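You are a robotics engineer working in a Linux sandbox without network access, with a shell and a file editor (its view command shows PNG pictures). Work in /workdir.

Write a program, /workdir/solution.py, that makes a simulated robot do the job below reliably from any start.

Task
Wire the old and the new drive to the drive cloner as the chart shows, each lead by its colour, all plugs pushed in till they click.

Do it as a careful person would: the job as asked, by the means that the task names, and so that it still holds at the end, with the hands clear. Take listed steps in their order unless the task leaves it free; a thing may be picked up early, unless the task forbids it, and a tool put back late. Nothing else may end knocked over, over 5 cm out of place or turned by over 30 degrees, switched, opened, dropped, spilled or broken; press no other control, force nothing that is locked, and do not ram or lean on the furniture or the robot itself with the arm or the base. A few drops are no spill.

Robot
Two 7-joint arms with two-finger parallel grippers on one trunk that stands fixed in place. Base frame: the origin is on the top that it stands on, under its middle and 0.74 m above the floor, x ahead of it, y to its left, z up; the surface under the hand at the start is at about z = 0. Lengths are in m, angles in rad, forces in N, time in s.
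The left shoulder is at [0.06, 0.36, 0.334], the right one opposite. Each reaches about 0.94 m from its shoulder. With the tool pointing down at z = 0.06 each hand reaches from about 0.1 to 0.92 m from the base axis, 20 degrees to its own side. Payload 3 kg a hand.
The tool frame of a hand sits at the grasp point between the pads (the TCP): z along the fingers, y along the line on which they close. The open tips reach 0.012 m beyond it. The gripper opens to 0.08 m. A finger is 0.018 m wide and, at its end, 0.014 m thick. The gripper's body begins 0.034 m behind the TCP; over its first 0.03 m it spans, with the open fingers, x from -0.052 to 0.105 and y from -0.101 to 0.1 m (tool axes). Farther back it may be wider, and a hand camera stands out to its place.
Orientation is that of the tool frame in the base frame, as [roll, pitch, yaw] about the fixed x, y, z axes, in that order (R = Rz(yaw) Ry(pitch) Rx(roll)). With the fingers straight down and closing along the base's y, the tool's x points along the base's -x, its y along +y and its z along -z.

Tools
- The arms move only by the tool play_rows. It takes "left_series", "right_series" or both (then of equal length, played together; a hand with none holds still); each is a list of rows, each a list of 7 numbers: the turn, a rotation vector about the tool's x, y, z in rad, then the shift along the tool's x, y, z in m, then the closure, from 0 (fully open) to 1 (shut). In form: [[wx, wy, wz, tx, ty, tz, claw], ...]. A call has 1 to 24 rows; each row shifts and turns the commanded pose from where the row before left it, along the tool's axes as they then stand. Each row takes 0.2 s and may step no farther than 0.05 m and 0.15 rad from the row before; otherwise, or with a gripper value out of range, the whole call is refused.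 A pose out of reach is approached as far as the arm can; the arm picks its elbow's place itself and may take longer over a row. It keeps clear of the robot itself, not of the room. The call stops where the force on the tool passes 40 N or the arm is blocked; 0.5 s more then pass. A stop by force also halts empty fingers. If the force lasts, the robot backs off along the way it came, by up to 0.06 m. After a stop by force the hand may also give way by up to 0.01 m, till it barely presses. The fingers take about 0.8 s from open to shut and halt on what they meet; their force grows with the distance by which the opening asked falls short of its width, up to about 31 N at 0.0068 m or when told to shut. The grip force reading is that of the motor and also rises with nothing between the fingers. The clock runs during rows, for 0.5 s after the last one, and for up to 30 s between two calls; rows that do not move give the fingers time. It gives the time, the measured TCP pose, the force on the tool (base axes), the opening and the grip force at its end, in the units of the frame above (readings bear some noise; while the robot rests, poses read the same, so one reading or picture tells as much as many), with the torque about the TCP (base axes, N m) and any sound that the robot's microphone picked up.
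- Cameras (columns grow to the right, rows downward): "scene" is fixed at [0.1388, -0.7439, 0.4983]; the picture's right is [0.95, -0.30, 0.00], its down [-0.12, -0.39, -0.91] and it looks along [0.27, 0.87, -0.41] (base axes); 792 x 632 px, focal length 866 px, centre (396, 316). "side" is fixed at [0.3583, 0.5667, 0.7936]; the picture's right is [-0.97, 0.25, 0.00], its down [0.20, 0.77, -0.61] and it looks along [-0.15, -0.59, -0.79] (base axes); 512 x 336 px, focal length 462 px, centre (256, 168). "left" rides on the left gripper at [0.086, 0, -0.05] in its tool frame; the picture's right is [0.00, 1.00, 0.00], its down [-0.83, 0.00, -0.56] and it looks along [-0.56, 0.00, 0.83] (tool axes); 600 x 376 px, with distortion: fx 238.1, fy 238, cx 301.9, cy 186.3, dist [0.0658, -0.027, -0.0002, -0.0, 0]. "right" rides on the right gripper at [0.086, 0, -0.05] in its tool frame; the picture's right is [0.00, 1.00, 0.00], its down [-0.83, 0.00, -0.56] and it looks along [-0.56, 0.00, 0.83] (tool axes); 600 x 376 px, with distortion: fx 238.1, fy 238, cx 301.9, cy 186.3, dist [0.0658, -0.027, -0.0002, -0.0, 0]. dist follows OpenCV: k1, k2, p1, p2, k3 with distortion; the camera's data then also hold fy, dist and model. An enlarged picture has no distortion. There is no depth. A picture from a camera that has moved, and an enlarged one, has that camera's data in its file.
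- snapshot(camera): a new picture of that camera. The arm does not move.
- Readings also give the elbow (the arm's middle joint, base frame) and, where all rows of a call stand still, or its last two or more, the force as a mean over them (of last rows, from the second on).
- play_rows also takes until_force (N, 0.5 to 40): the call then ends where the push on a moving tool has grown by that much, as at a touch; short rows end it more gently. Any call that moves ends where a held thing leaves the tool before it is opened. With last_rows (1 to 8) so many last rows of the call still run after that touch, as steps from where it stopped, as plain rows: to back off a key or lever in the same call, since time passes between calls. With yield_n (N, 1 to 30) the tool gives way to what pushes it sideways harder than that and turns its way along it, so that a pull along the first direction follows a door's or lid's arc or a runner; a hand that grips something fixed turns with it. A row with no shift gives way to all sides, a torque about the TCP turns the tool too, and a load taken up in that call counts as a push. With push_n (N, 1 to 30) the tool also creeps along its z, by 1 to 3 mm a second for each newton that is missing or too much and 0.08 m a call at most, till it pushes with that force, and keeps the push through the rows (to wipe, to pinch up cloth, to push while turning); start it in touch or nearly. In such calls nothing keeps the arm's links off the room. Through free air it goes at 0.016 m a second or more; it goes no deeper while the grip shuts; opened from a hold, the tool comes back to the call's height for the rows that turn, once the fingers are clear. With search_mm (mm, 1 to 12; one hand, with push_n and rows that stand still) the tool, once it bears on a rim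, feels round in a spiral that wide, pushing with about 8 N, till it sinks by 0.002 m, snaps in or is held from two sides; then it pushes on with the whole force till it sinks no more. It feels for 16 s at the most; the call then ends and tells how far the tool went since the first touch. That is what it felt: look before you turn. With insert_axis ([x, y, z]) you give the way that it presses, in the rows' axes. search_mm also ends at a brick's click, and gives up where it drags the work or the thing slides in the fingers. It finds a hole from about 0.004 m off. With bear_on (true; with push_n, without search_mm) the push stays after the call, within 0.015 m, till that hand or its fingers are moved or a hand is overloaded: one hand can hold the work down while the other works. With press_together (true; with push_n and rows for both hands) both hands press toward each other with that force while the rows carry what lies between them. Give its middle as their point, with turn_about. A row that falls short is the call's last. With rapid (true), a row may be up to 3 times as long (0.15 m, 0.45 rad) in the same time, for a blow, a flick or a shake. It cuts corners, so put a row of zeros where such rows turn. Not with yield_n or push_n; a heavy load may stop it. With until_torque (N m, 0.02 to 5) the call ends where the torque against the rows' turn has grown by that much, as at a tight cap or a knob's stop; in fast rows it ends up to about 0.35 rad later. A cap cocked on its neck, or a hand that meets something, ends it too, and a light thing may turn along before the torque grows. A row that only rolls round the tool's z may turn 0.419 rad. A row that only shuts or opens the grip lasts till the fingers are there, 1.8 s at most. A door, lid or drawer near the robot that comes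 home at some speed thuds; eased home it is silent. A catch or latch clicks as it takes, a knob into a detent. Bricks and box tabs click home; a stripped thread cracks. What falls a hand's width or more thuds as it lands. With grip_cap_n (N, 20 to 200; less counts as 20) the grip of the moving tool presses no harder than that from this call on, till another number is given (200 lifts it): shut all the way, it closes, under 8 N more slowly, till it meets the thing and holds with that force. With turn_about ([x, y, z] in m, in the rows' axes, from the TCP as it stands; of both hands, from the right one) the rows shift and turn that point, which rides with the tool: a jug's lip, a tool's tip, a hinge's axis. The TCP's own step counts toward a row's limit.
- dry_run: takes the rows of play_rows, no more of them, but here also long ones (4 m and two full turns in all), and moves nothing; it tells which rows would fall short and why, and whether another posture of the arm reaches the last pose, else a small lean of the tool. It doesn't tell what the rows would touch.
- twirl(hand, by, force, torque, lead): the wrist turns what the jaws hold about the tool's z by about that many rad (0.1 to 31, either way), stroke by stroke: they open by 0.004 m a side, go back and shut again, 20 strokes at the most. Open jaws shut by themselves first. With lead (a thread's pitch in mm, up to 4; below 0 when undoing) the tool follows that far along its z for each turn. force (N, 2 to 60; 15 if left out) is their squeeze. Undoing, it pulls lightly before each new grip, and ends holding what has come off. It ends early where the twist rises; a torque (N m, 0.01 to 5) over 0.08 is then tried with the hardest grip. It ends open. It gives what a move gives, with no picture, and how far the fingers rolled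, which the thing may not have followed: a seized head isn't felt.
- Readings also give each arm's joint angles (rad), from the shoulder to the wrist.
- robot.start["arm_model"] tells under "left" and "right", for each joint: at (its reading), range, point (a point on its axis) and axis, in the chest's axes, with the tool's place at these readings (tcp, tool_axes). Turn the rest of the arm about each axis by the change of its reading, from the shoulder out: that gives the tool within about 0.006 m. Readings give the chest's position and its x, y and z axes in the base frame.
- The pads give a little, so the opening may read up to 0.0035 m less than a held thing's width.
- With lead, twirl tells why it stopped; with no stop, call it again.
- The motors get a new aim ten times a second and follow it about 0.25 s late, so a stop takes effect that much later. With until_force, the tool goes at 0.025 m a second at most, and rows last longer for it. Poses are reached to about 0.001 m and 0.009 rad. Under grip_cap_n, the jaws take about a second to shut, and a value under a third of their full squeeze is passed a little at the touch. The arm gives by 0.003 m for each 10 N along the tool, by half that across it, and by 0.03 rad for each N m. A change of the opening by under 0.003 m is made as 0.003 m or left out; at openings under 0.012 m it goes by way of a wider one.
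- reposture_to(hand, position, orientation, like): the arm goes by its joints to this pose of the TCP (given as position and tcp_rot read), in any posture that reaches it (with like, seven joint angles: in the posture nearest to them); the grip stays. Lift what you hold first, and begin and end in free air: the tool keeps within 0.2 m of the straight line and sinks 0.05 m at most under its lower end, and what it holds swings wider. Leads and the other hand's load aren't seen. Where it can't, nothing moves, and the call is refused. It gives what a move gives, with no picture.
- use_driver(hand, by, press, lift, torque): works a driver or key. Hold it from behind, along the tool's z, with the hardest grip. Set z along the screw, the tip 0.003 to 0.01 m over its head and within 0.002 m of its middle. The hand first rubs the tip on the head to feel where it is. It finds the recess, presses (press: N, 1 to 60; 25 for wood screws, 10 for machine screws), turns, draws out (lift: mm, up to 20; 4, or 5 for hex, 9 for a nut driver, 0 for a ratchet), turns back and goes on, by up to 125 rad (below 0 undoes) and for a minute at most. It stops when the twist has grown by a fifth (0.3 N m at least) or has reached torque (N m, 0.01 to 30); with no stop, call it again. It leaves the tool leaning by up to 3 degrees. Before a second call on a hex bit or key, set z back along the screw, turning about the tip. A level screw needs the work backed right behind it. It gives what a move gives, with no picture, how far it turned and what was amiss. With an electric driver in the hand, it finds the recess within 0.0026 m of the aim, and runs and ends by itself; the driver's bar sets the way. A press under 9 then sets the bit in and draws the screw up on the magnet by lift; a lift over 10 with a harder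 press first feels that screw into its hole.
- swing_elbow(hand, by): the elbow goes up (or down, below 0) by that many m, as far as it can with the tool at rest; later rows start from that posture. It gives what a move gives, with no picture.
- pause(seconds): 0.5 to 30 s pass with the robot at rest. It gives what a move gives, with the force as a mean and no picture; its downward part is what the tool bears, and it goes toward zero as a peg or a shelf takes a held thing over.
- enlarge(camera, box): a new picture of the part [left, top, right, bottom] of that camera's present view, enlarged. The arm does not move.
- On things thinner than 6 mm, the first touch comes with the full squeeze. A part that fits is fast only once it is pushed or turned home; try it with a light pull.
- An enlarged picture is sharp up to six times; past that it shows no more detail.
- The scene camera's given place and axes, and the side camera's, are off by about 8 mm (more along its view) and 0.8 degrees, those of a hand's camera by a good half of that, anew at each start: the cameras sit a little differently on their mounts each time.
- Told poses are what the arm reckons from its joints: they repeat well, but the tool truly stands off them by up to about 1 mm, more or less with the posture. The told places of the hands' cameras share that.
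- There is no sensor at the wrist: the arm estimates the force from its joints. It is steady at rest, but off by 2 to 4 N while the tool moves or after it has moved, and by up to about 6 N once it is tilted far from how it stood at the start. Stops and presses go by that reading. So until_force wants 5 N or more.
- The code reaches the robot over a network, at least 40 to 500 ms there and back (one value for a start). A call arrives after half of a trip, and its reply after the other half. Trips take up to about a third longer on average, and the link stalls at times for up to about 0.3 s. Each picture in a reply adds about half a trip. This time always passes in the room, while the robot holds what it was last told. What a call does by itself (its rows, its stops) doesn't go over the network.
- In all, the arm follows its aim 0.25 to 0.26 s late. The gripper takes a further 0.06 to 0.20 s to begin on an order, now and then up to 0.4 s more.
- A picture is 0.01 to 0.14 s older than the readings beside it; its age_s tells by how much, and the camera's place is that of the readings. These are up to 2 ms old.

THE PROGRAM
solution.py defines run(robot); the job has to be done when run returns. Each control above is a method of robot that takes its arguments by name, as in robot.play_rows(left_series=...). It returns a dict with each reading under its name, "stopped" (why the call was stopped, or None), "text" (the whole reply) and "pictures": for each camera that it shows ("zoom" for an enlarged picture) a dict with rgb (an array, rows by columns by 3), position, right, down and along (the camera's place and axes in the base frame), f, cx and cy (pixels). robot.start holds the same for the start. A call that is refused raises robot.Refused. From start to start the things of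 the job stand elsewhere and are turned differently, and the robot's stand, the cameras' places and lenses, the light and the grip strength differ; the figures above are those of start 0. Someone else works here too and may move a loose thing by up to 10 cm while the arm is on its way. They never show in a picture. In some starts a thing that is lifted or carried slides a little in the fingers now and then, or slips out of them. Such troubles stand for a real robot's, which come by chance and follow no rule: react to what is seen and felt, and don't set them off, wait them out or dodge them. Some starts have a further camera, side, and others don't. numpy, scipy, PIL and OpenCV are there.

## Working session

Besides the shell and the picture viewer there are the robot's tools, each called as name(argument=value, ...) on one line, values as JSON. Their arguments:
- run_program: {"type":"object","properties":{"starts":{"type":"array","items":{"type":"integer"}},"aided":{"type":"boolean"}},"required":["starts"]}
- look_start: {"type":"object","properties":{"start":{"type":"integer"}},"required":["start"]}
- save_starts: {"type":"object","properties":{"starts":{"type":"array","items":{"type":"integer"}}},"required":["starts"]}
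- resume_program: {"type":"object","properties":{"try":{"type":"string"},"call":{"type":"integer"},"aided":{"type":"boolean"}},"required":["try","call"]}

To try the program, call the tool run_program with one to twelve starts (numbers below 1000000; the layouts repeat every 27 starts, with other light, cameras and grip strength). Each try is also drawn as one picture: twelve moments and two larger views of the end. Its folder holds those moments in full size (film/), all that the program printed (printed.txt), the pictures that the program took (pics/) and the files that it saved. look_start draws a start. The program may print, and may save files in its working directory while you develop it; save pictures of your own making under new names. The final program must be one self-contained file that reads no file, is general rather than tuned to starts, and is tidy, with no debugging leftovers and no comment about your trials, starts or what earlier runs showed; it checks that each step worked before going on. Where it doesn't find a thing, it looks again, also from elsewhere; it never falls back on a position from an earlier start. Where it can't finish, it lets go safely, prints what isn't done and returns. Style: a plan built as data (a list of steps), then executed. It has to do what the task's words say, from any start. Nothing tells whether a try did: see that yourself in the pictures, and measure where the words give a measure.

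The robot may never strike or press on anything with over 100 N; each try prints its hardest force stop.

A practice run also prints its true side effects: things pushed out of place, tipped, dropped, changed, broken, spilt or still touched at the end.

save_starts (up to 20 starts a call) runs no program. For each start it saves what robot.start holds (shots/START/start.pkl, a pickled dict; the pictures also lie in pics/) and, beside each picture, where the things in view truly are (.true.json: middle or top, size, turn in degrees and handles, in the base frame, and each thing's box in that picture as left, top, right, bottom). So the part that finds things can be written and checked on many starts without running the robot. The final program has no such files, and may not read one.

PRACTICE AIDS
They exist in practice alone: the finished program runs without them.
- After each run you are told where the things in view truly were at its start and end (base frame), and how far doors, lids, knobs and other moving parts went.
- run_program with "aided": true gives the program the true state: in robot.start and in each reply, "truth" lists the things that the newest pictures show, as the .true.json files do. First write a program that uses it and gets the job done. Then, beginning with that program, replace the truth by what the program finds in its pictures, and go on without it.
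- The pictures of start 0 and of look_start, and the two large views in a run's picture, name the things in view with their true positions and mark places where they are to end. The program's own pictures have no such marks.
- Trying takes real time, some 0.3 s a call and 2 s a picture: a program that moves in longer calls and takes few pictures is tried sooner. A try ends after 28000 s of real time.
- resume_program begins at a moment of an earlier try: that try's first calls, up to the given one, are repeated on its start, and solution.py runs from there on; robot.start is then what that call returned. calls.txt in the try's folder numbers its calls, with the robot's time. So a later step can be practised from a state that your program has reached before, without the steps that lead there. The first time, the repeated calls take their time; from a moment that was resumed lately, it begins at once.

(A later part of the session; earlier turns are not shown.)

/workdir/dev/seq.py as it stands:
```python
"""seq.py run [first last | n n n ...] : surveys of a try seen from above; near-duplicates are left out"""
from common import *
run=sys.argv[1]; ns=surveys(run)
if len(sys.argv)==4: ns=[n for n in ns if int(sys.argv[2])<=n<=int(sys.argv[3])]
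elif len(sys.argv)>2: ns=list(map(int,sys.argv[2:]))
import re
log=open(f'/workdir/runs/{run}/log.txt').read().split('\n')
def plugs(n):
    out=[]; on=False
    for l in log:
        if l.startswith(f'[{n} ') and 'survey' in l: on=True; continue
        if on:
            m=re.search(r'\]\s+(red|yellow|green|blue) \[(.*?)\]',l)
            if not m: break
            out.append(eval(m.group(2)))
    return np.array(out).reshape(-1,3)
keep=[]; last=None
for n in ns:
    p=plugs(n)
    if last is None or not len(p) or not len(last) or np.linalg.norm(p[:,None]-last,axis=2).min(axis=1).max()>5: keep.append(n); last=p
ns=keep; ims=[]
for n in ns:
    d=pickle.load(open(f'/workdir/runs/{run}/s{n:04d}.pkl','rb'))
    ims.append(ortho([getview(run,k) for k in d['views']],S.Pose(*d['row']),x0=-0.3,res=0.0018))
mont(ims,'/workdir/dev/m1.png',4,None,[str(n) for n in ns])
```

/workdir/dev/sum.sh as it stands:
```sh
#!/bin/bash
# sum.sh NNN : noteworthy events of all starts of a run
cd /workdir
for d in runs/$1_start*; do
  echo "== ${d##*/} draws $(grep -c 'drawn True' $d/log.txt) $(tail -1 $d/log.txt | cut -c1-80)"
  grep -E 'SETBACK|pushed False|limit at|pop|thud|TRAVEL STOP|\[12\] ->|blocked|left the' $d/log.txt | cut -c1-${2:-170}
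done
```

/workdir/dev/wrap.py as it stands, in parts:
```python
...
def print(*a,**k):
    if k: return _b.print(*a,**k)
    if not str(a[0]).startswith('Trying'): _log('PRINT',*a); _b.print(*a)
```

run_program(starts=[23,24,25,26,22,6,4,19])

```text
start 23: the program ran to its end; ended at 912 s after 647 calls; force stops 0; side effects: none; picture: runs/018_start23/film.png
truly, at the start (base frame, m): yellow power lead middle [0.209, 0.05, 0.003]; yellow plug middle [0.311, 0.063, 0.005], turned -109.0 degrees; yellow plug middle [0.283, -0.023, 0.005], turned -109.0 degrees; red data lead middle [0.169, 0.192, 0.003]; red plug middle [0.271, 0.206, 0.005], turned -108.0 degrees; red plug middle [0.243, 0.12, 0.005], turned -108.0 degrees; blue data lead middle [0.171, -0.18, 0.003]; blue plug middle [0.266, -0.138, 0.005], turned -92.0 degrees; blue plug middle [0.262, -0.228, 0.005], turned -92.0 degrees; green power lead middle [0.29, -0.085, 0.003]; green plug middle [0.391, -0.058, 0.005], turned -103.0 degrees; green plug middle [0.371, -0.146, 0.005], turned -103.0 degrees; wiring chart middle [0.635, -0.036, 0.133], turned -88.0 degrees; red scrap tray middle [0.23, -0.565, 0.013], turned -90.0 degrees
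truly, at the end (base frame, m): yellow power lead middle [0.312, 0.071, 0.019]; yellow plug middle [0.402, 0.12, 0.035], turned -90.0 degrees; yellow plug middle [0.402, 0.022, 0.036], turned -90.0 degrees; red data lead middle [0.324, 0.076, 0.027]; red plug middle [0.402, 0.18, 0.036], turned -89.0 degrees; red plug middle [0.402, -0.025, 0.037], turned -90.0 degrees; blue data lead middle [0.325, -0.176, 0.022]; blue plug middle [0.402, -0.075, 0.036], turned -89.0 degrees; blue plug middle [0.402, -0.28, 0.036], turned -91.0 degrees; green power lead middle [0.311, -0.17, 0.022]; green plug middle [0.402, -0.122, 0.036], turned -90.0 degrees; green plug middle [0.402, -0.22, 0.037], turned -91.0 degrees; thumb nut middle [0.235, -0.746, 0.102], turned -90.0 degrees; thumb nut middle [0.195, -0.706, 0.102], turned -90.0 degrees; fan guard middle [0.215, -0.726, 0.091], turned -90.0 degrees; new filter middle [0.215, -0.726, 0.083], turned -90.0 degrees
All plugs are in.

start 24: the program ran to its end; ended at 814 s after 454 calls; force stops 0; side effects: none; picture: runs/018_start24/film.png
truly, at the start (base frame, m): yellow power lead middle [0.192, 0.118, 0.004]; yellow plug middle [0.277, 0.177, 0.005], turned -81.0 degrees; yellow plug middle [0.29, 0.083, 0.005], turned -83.0 degrees; red data lead middle [0.254, 0.186, 0.003]; red plug middle [0.344, 0.235, 0.005], turned -88.0 degrees; red plug middle [0.349, 0.146, 0.005], turned -86.0 degrees; blue data lead middle [0.274, -0.223, 0.003]; blue plug middle [0.343, -0.147, 0.005], turned -69.0 degrees; blue plug middle [0.376, -0.231, 0.005], turned -69.0 degrees; green power lead middle [0.22, -0.01, 0.003]; green plug middle [0.312, 0.037, 0.005], turned -88.0 degrees; green plug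 middle [0.314, -0.053, 0.005], turned -88.0 degrees; wiring chart middle [0.645, 0.052, 0.133], turned -90.0 degrees
truly, at the end (base frame, m): yellow power lead middle [0.312, 0.169, 0.022]; yellow plug middle [0.402, 0.22, 0.037], turned -90.0 degrees; yellow plug middle [0.402, 0.122, 0.036], turned -90.0 degrees; red data lead middle [0.325, 0.177, 0.022]; red plug middle [0.402, 0.28, 0.036], turned -88.0 degrees; red plug middle [0.402, 0.075, 0.036], turned -91.0 degrees; blue data lead middle [0.324, -0.077, 0.026]; blue plug middle [0.402, 0.025, 0.037], turned -90.0 degrees; blue plug middle [0.402, -0.18, 0.036], turned -90.0 degrees; green power lead middle [0.312, -0.07, 0.019]; green plug middle [0.402, -0.022, 0.036], turned -90.0 degrees; green plug middle [0.402, -0.12, 0.036], turned -90.0 degrees; thumb nut middle [0.235, -0.646, 0.102], turned -90.0 degrees; thumb nut middle [0.195, -0.606, 0.102], turned -90.0 degrees; fan guard middle [0.215, -0.626, 0.091], turned -90.0 degrees; new filter middle [0.215, -0.626, 0.083], turned -90.0 degrees
All plugs are in.

start 25: the program ran to its end; ended at 699 s after 482 calls; force stops 0; side effects: none; picture: runs/018_start25/film.png
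truly, at the start (base frame, m): yellow power lead middle [0.24, 0.037, 0.003]; yellow plug middle [0.336, 0.077, 0.005], turned -93.0 degrees; yellow plug middle [0.33, -0.013, 0.005], turned -93.0 degrees; red data lead middle [0.291, 0.25, 0.003]; red plug middle [0.393, 0.239, 0.005], turned -122.0 degrees; red plug middle [0.345, 0.162, 0.005], turned -122.0 degrees; blue data lead middle [0.259, -0.169, 0.003]; blue plug middle [0.359, -0.149, 0.005], turned -104.0 degrees; blue plug middle [0.337, -0.236, 0.005], turned -104.0 degrees; green power lead middle [0.216, -0.104, 0.004]; green plug middle [0.317, -0.088, 0.005], turned -108.0 degrees; green plug middle [0.291, -0.174, 0.005], turned -106.0 degrees; wiring chart middle [0.636, -0.032, 0.133], turned -90.0 degrees
truly, at the end (base frame, m): yellow power lead middle [0.312, 0.07, 0.02]; yellow plug middle [0.402, 0.12, 0.037], turned -89.0 degrees; yellow plug middle [0.402, 0.022, 0.036], turned -90.0 degrees; red data lead middle [0.325, 0.079, 0.027]; red plug middle [0.402, 0.18, 0.036], turned -89.0 degrees; red plug middle [0.402, -0.025, 0.036], turned -90.0 degrees; blue data lead middle [0.324, -0.177, 0.027]; blue plug middle [0.402, -0.075, 0.037], turned -90.0 degrees; blue plug middle [0.402, -0.28, 0.036], turned -91.0 degrees; green power lead middle [0.312, -0.171, 0.02]; green plug middle [0.402, -0.122, 0.036], turned -90.0 degrees; green plug middle [0.402, -0.22, 0.036], turned -90.0 degrees; thumb nut middle [0.235, -0.746, 0.102], turned -90.0 degrees; thumb nut middle [0.195, -0.706, 0.102], turned -90.0 degrees; fan guard middle [0.215, -0.726, 0.091], turned -90.0 degrees; new filter middle [0.215, -0.726, 0.083], turned -90.0 degrees
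All plugs are in.

start 26: the program ran to its end; ended at 873 s after 573 calls; force stops 0; side effects: none; picture: runs/018_start26/film.png
truly, at the start (base frame, m): yellow power lead middle [0.277, -0.002, 0.003]; yellow plug middle [0.337, 0.082, 0.005], turned -62.0 degrees; yellow plug middle [0.38, 0.003, 0.005], turned -62.0 degrees; red data lead middle [0.152, 0.178, 0.003]; red plug middle [0.255, 0.185, 0.005], turned -112.0 degrees; red plug middle [0.221, 0.101, 0.005], turned -112.0 degrees; blue data lead middle [0.263, -0.299, 0.003]; blue plug middle [0.365, -0.293, 0.005], turned -113.0 degrees; blue plug middle [0.33, -0.376, 0.005], turned -113.0 degrees; green power lead middle [0.233, -0.114, 0.003]; green plug middle [0.335, -0.102, 0.005], turned -109.0 degrees; green plug middle [0.305, -0.187, 0.005], turned -109.0 degrees; wiring chart middle [0.647, -0.09, 0.133], turned -90.0 degrees; leaflet middle [0.494, -0.75, 0.133], turned -90.0 degrees
truly, at the end (base frame, m): yellow power lead middle [0.312, 0.071, 0.018]; yellow plug middle [0.402, 0.12, 0.036], turned -90.0 degrees; yellow plug middle [0.402, 0.022, 0.036], turned -90.0 degrees; red data lead middle [0.325, 0.079, 0.026]; red plug middle [0.402, 0.18, 0.036], turned -89.0 degrees; red plug middle [0.403, -0.025, 0.036], turned -90.0 degrees; blue data lead middle [0.324, -0.178, 0.025]; blue plug middle [0.402, -0.075, 0.036], turned -90.0 degrees; blue plug middle [0.402, -0.28, 0.036], turned -91.0 degrees; green power lead middle [0.312, -0.17, 0.019]; green plug middle [0.403, -0.122, 0.036], turned -90.0 degrees; green plug middle [0.402, -0.22, 0.036], turned -90.0 degrees; thumb nut middle [0.235, -0.746, 0.102], turned -90.0 degrees; thumb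 nut middle [0.195, -0.706, 0.102], turned -90.0 degrees; fan guard middle [0.215, -0.726, 0.091], turned -90.0 degrees; new filter middle [0.215, -0.726, 0.083], turned -90.0 degrees
All plugs are in.

start 22: the program ran to its end; ended at 810 s after 543 calls; force stops 0; side effects: none; picture: runs/018_start22/film.png
truly, at the start (base frame, m): yellow power lead middle [0.239, 0.023, 0.003]; yellow plug middle [0.333, 0.066, 0.005], turned -92.0 degrees; yellow plug middle [0.33, -0.024, 0.005], turned -92.0 degrees; red data lead middle [0.252, 0.144, 0.003]; red plug middle [0.325, 0.216, 0.005], turned -71.0 degrees; red plug middle [0.354, 0.131, 0.005], turned -71.0 degrees; blue data lead middle [0.303, -0.389, 0.003]; blue plug middle [0.363, -0.305, 0.005], turned -61.0 degrees; blue plug middle [0.406, -0.384, 0.005], turned -61.0 degrees; green power lead middle [0.202, -0.068, 0.003]; green plug middle [0.304, -0.082, 0.005], turned -123.0 degrees; green plug middle [0.254, -0.157, 0.005], turned -123.0 degrees; wiring chart middle [0.644, -0.05, 0.133], turned -90.0 degrees
truly, at the end (base frame, m): yellow power lead middle [0.312, 0.07, 0.019]; yellow plug middle [0.402, 0.12, 0.036], turned -89.0 degrees; yellow plug middle [0.402, 0.022, 0.036], turned -89.0 degrees; red data lead middle [0.325, 0.079, 0.027]; red plug middle [0.402, -0.025, 0.037], turned -90.0 degrees; blue data lead middle [0.324, -0.178, 0.026]; blue plug middle [0.402, -0.075, 0.037], turned -90.0 degrees; blue plug middle [0.402, -0.28, 0.036], turned -91.0 degrees; green power lead middle [0.312, -0.171, 0.019]; green plug middle [0.402, -0.122, 0.036], turned -90.0 degrees; green plug middle [0.402, -0.22, 0.036], turned -90.0 degrees; thumb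 nut middle [0.235, -0.746, 0.102], turned -90.0 degrees; thumb nut middle [0.195, -0.706, 0.102], turned -90.0 degrees; fan guard middle [0.215, -0.726, 0.091], turned -90.0 degrees; new filter middle [0.215, -0.726, 0.083], turned -90.0 degrees; new fan middle [0.215, -0.726, 0.069], turned -90.0 degrees
All plugs are in.

start 6: the program ran to its end; ended at 792 s after 425 calls; force stops 0; side effects: none; picture: runs/018_start6/film.png
truly, at the start (base frame, m): yellow power lead middle [0.256, 0.019, 0.003]; yellow plug middle [0.339, 0.08, 0.005], turned -79.0 degrees; yellow plug middle [0.356, -0.008, 0.005], turned -79.0 degrees; red data lead middle [0.153, 0.177, 0.003]; red plug middle [0.249, 0.212, 0.005], turned -96.0 degrees; red plug middle [0.24, 0.122, 0.005], turned -96.0 degrees; blue data lead middle [0.273, -0.222, 0.003]; blue plug middle [0.369, -0.17, 0.005], turned -96.0 degrees; blue plug middle [0.36, -0.259, 0.005], turned -96.0 degrees; green power lead middle [0.188, -0.113, 0.003]; green plug middle [0.284, -0.077, 0.005], turned -95.0 degrees; green plug middle [0.276, -0.167, 0.005], turned -95.0 degrees; wiring chart middle [0.644, -0.05, 0.133], turned -90.0 degrees
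truly, at the end (base frame, m): yellow power lead middle [0.312, 0.071, 0.019]; yellow plug middle [0.402, 0.12, 0.036], turned -90.0 degrees; yellow plug middle [0.402, 0.022, 0.036], turned -90.0 degrees; red data lead middle [0.325, 0.08, 0.026]; red plug middle [0.402, 0.18, 0.036], turned -89.0 degrees; red plug middle [0.402, -0.025, 0.036], turned -90.0 degrees; blue data lead middle [0.325, -0.184, 0.023]; blue plug middle [0.402, -0.075, 0.036], turned -89.0 degrees; blue plug middle [0.402, -0.28, 0.036], turned -91.0 degrees; green power lead middle [0.312, -0.171, 0.022]; green plug middle [0.402, -0.122, 0.036], turned -89.0 degrees; green plug middle [0.402, -0.22, 0.036], turned -90.0 degrees; thumb nut middle [0.235, -0.746, 0.102], turned -90.0 degrees; thumb nut middle [0.195, -0.706, 0.102], turned -90.0 degrees; fan guard middle [0.215, -0.726, 0.091], turned -90.0 degrees; new filter middle [0.215, -0.726, 0.083], turned -90.0 degrees
All plugs are in.

start 4: the program ran to its end; ended at 728 s after 540 calls; force stops 0; side effects: none; picture: runs/018_start4/film.png
truly, at the start (base frame, m): yellow power lead middle [0.254, 0.071, 0.003]; yellow plug middle [0.35, 0.109, 0.005], turned -94.0 degrees; yellow plug middle [0.344, 0.019, 0.005], turned -94.0 degrees; red data lead middle [0.251, 0.249, 0.003]; red plug middle [0.352, 0.232, 0.005], turned -126.0 degrees; red plug middle [0.3, 0.158, 0.005], turned -126.0 degrees; blue data lead middle [0.192, -0.147, 0.004]; blue plug middle [0.294, -0.148, 0.005], turned -118.0 degrees; blue plug middle [0.255, -0.229, 0.005], turned -116.0 degrees; green power lead middle [0.219, -0.103, 0.003]; green plug middle [0.27, -0.014, 0.005], turned -56.0 degrees; green plug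 middle [0.322, -0.088, 0.005], turned -57.0 degrees; wiring chart middle [0.64, 0.018, 0.133], turned -88.0 degrees
truly, at the end (base frame, m): yellow power lead middle [0.312, 0.121, 0.019]; yellow plug middle [0.402, 0.17, 0.036], turned -90.0 degrees; yellow plug middle [0.402, 0.072, 0.036], turned -90.0 degrees; red data lead middle [0.324, 0.128, 0.026]; red plug middle [0.402, 0.23, 0.036], turned -89.0 degrees; red plug middle [0.402, 0.025, 0.036], turned -90.0 degrees; blue data lead middle [0.324, -0.128, 0.023]; blue plug middle [0.402, -0.026, 0.036], turned -88.0 degrees; blue plug middle [0.402, -0.23, 0.036], turned -91.0 degrees; green power lead middle [0.312, -0.116, 0.022]; green plug middle [0.402, -0.071, 0.036], turned -91.0 degrees; green plug middle [0.403, -0.17, 0.036], turned -90.0 degrees; thumb nut middle [0.235, -0.696, 0.102], turned -90.0 degrees; thumb nut middle [0.195, -0.656, 0.102], turned -90.0 degrees; fan guard middle [0.215, -0.676, 0.091], turned -90.0 degrees; new filter middle [0.215, -0.676, 0.083], turned -90.0 degrees
All plugs are in.

start 19: the program ran to its end; ended at 766 s after 539 calls; force stops 0; side effects: none; picture: runs/018_start19/film.png
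truly, at the start (base frame, m): yellow power lead middle [0.228, 0.04, 0.003]; yellow plug middle [0.325, 0.076, 0.005], turned -95.0 degrees; yellow plug middle [0.317, -0.014, 0.005], turned -95.0 degrees; red data lead middle [0.293, 0.232, 0.003]; red plug middle [0.384, 0.282, 0.005], turned -87.0 degrees; red plug middle [0.388, 0.192, 0.005], turned -87.0 degrees; blue data lead middle [0.265, -0.335, 0.003]; blue plug middle [0.335, -0.26, 0.005], turned -69.0 degrees; blue plug middle [0.367, -0.344, 0.005], turned -69.0 degrees; green power lead middle [0.201, -0.16, 0.003]; green plug middle [0.252, -0.071, 0.005], turned -55.0 degrees; green plug middle [0.303, -0.144, 0.005], turned -55.0 degrees; wiring chart middle [0.643, -0.053, 0.133], turned -90.0 degrees
truly, at the end (base frame, m): yellow power lead middle [0.312, 0.071, 0.019]; yellow plug middle [0.402, 0.12, 0.036], turned -90.0 degrees; yellow plug middle [0.402, 0.022, 0.036], turned -90.0 degrees; red data lead middle [0.325, 0.08, 0.026]; red plug middle [0.402, 0.18, 0.036], turned -89.0 degrees; red plug middle [0.402, -0.025, 0.036], turned -90.0 degrees; blue data lead middle [0.324, -0.177, 0.026]; blue plug middle [0.402, -0.075, 0.036], turned -90.0 degrees; blue plug middle [0.402, -0.28, 0.036], turned -91.0 degrees; green power lead middle [0.312, -0.17, 0.019]; green plug middle [0.402, -0.122, 0.036], turned -90.0 degrees; green plug middle [0.402, -0.22, 0.036], turned -90.0 degrees; thumb nut middle [0.235, -0.746, 0.102], turned -90.0 degrees; thumb nut middle [0.195, -0.706, 0.102], turned -90.0 degrees; fan guard middle [0.215, -0.726, 0.091], turned -90.0 degrees; new filter middle [0.215, -0.726, 0.083], turned -90.0 degrees
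All plugs are in.
```

```bash
cd /workdir && cp -r src old/src_v6; dev/sum.sh 018 150; cd dev; python seq.py 018_start23; grep -v '\]        ' ../runs/018_start23/log.txt | grep -E 'DRAW|####|PLUG' | cut -c1-70 | tr '\n' ';' | sed 's/t=[0-9]*//g'
```

```text
== 018_start19 draws 7 [539 t=766] PRINT All plugs are in.
== 018_start22 draws 7 [543 t=810] PRINT All plugs are in.
== 018_start23 draws 11 [647 t=912] PRINT All plugs are in.
== 018_start24 draws 4 [454 t=814] PRINT All plugs are in.
== 018_start25 draws 5 [482 t=699] PRINT All plugs are in.
== 018_start26 draws 8 [573 t=873] PRINT All plugs are in.
[498 t=762]   play left [12] -> row 4 (left hand): TOUCH None [223.7, -136.4, 14.1] F [-1.6, 1.4, 3.7] w 0.0164 []
== 018_start4 draws 7 [540 t=728] PRINT All plugs are in.
[226 t=286]   play right [12] -> row 2 (right hand): TOUCH None [208.0, 113.3, 13.7] F [1.0, -1.2, -0.5] w 0.0161 []
== 018_start6 draws 3 [425 t=792] PRINT All plugs are in.
[57 ] #### order ['yellow', 'blue', 'green', 'red'] yellow;[57 ] DRAW [('yellow', 1)] False;[84 ] PLUG into 1;[115 ] PLUG into 2;[147 ] #### order ['yellow', 'blue', 'green', 'red'] blue;[147 ] DRAW [('green', 0), ('green', 1)] True;[176 ] DRAW [('green', 1)] True;[206 ] DRAW [('blue', 0), ('blue', 1)] False;[234 ] DRAW [('blue', 0), ('blue', 1)] False;[263 ] PLUG into 4;[294 ] DRAW [('blue', 1)] False;[323 ] DRAW [('blue', 1)] False;[352 ] PLUG into 7;[384 ] #### order ['yellow', 'blue', 'green', 'red'] green;[384 ] DRAW [('green', 1)] False;[411 ] DRAW [('green', 1)] False;[439 ] PLUG into 5;[471 ] DRAW [('green', 1)] False;[498 ] DRAW [('green', 1)] False;[526 ] PLUG into 6;[560 ] #### order ['yellow', 'blue', 'green', 'red'] red;[562 ] PLUG into 0;[595 ] PLUG into 3;
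```

View /workdir/dev/m1.png

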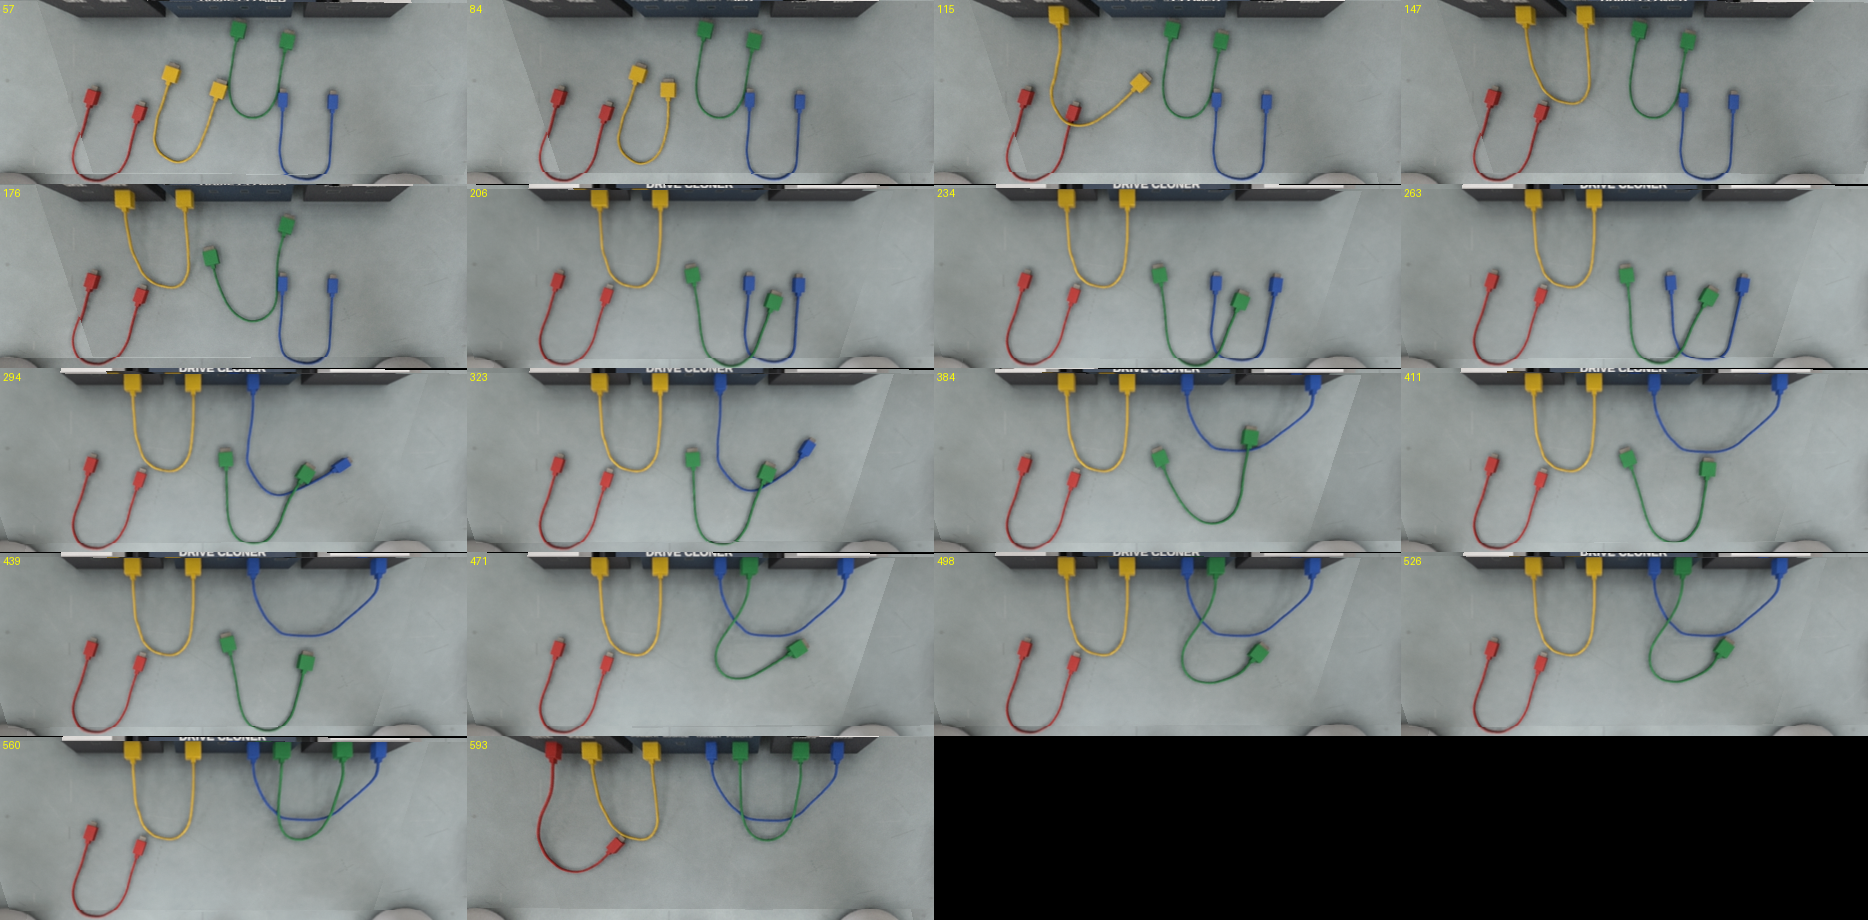

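```bash
cd /workdir && grep -v '\]        ' runs/018_start23/log.txt | grep -E '^\[(206|234|294|323|411|471|498|526) ' | grep -E 'ways|take' | cut -c1-190; cat src/p*.py > /tmp/clean.py; python -m pyflakes /tmp/clean.py 2>&1 | head; awk 'length>120{print FILENAME": "FNR": "length}' src/p*.py; python - <<'E'
import re,ast
s=open('/tmp/clean.py').read(); t=ast.parse(s)
names=set()
for n in ast.walk(t):
    if isinstance(n,(ast.FunctionDef,ast.ClassDef)): names.add(n.name)
    if isinstance(n,ast.Name) and isinstance(n.ctx,ast.Store): names.add(n.id)
    if isinstance(n,ast.Attribute) and isinstance(n.ctx,ast.Store): names.add(n.attr)
    if isinstance(n,ast.alias): names.add(n.asname or n.name)
print([n for n in names if len(re.findall(r'\b'+re.escape(n)+r'\b',s))<2])
E
```

```text
[206 t=279]   ways [(4, 'unease 0.000 clash 0.0', 'left'), (7, 'unease 0.000 clash 0.0', 'left')] awkward [0, 1]
[206 t=279] take left blue [263.6, -226.7, 3.2] yaw -1 pitch 5 roll -6 m0.75 tool [259.6, -226.6, 13.3] yaw -1 lean 9 clash 0.0 cost 0.0 slack 0.000 strain 0.000
[234 t=317]   ways [(4, 'unease 0.000 clash 0.0', 'left'), (7, 'unease 0.000 clash 0.0', 'left')] awkward [0, 1]
[234 t=317] take left blue [266.6, -136.2, 3.3] yaw -2 pitch 1 roll 6 m0.76 tool [262.6, -136.1, 13.3] yaw -2 lean 5 clash 0.0 cost 0.0 slack 0.000 strain 0.000
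[294 t=404]   ways [(7, 'unease 0.000 clash 0.0', 'left')] awkward [1]
[294 t=404] take left blue [270.2, -244.4, 3.8] yaw -56 pitch 4 roll -5 m0.87 tool [268.0, -241.1, 13.3] yaw -56 lean 8 clash 0.0 cost 0.0 slack 0.000 strain 0.000
[323 t=444]   ways [(7, 'unease 0.000 clash 0.0', 'left')] awkward [1]
[323 t=444] take left blue [301.1, -241.5, 3.3] yaw -33 pitch 2 roll -18 m0.86 tool [297.7, -239.3, 13.3] yaw -33 lean 6 clash 0.0 cost 0.0 slack 0.000 strain 0.000
[411 t=567]   ways [(5, 'unease 0.000 clash 0.0', 'left'), (6, 'unease 0.000 clash 0.0', 'left')] awkward [1]
[411 t=567] take left green [263.4, -180.8, 2.6] yaw -4 pitch 0 roll 5 m0.77 tool [259.4, -180.5, 13.3] yaw -4 lean 4 clash 0.0 cost 0.0 slack 0.000 strain 0.000
[471 t=650]   ways [(6, 'unease 0.000 clash 3.4', 'left')] awkward [1]
[471 t=650] take left green [271.0, -223.7, 3.1] yaw -57 pitch 3 roll 5 m0.81 tool [254.2, -198.9, 12.5] yaw -55 lean -0 clash 0.0 cost 0.6 slack 0.010 strain 0.000
[498 t=688]   ways [(6, 'unease 0.000 clash 0.0', 'left')] awkward [1]
[498 t=688] take left green [262.6, -212.6, 2.6] yaw -40 pitch 0 roll 5 m0.80 tool [259.5, -210.0, 13.3] yaw -40 lean 4 clash 0.0 cost 0.0 slack 0.000 strain 0.000
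[526 t=725]   ways [(6, 'unease 0.000 clash 0.0', 'left')] awkward []
[526 t=725] take left green [271.3, -210.5, 3.0] yaw -35 pitch 3 roll 6 m0.79 tool [264.8, -205.9, 13.3] yaw -28 lean 7 clash 0.0 cost 0.4 slack 0.000 strain 0.000
python3.13: No module named pyflakes
['run', '__matmul__']
```

```bash
cd /workdir && ls && wc -l src/*.py && cat dev/ed.py dev/build.sh dev/sum.sh && grep -n "shallow" src/*.py
```

```text
dev
old
pics
runs
shots
solution.py
src
start0
  386 src/p1_base.py
  183 src/p2_ports.py
  182 src/p3_leads.py
  256 src/p4_plan.py
  428 src/p5_job.py
 1435 total
p1,p2,p3,p4,p5=['/workdir/src/'+n for n in ('p1_base.py','p2_ports.py','p3_leads.py','p4_plan.py','p5_job.py')]
def sub(path,a,b):
    s=open(path).read(); assert s.count(a)==1,(path,s.count(a),a); open(path,'w').write(s.replace(a,b))
#!/bin/bash
cd /workdir
if [ "$1" = clean ]; then cat src/p*.py > solution.py; else cat src/p*.py dev/wrap.py $1 > solution.py; fi
python -c "import ast;ast.parse(open('solution.py').read())" && wc -l solution.py
#!/bin/bash
# sum.sh NNN : noteworthy events of all starts of a run
cd /workdir
for d in runs/$1_start*; do
  echo "== ${d##*/} draws $(grep -c 'drawn True' $d/log.txt) $(tail -1 $d/log.txt | cut -c1-80)"
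  grep -E 'SETBACK|pushed False|limit at|pop|thud|TRAVEL STOP|\[12\] ->|blocked|left the' $d/log.txt | cut -c1-${2:-170}
done
src/p4_plan.py:96:    def shallow(self):
src/p5_job.py:371:            if not grips or grips[0][0].clash + 2.5 * grips[0][0].shallow + 3 * around.caught() > tolerance:
```

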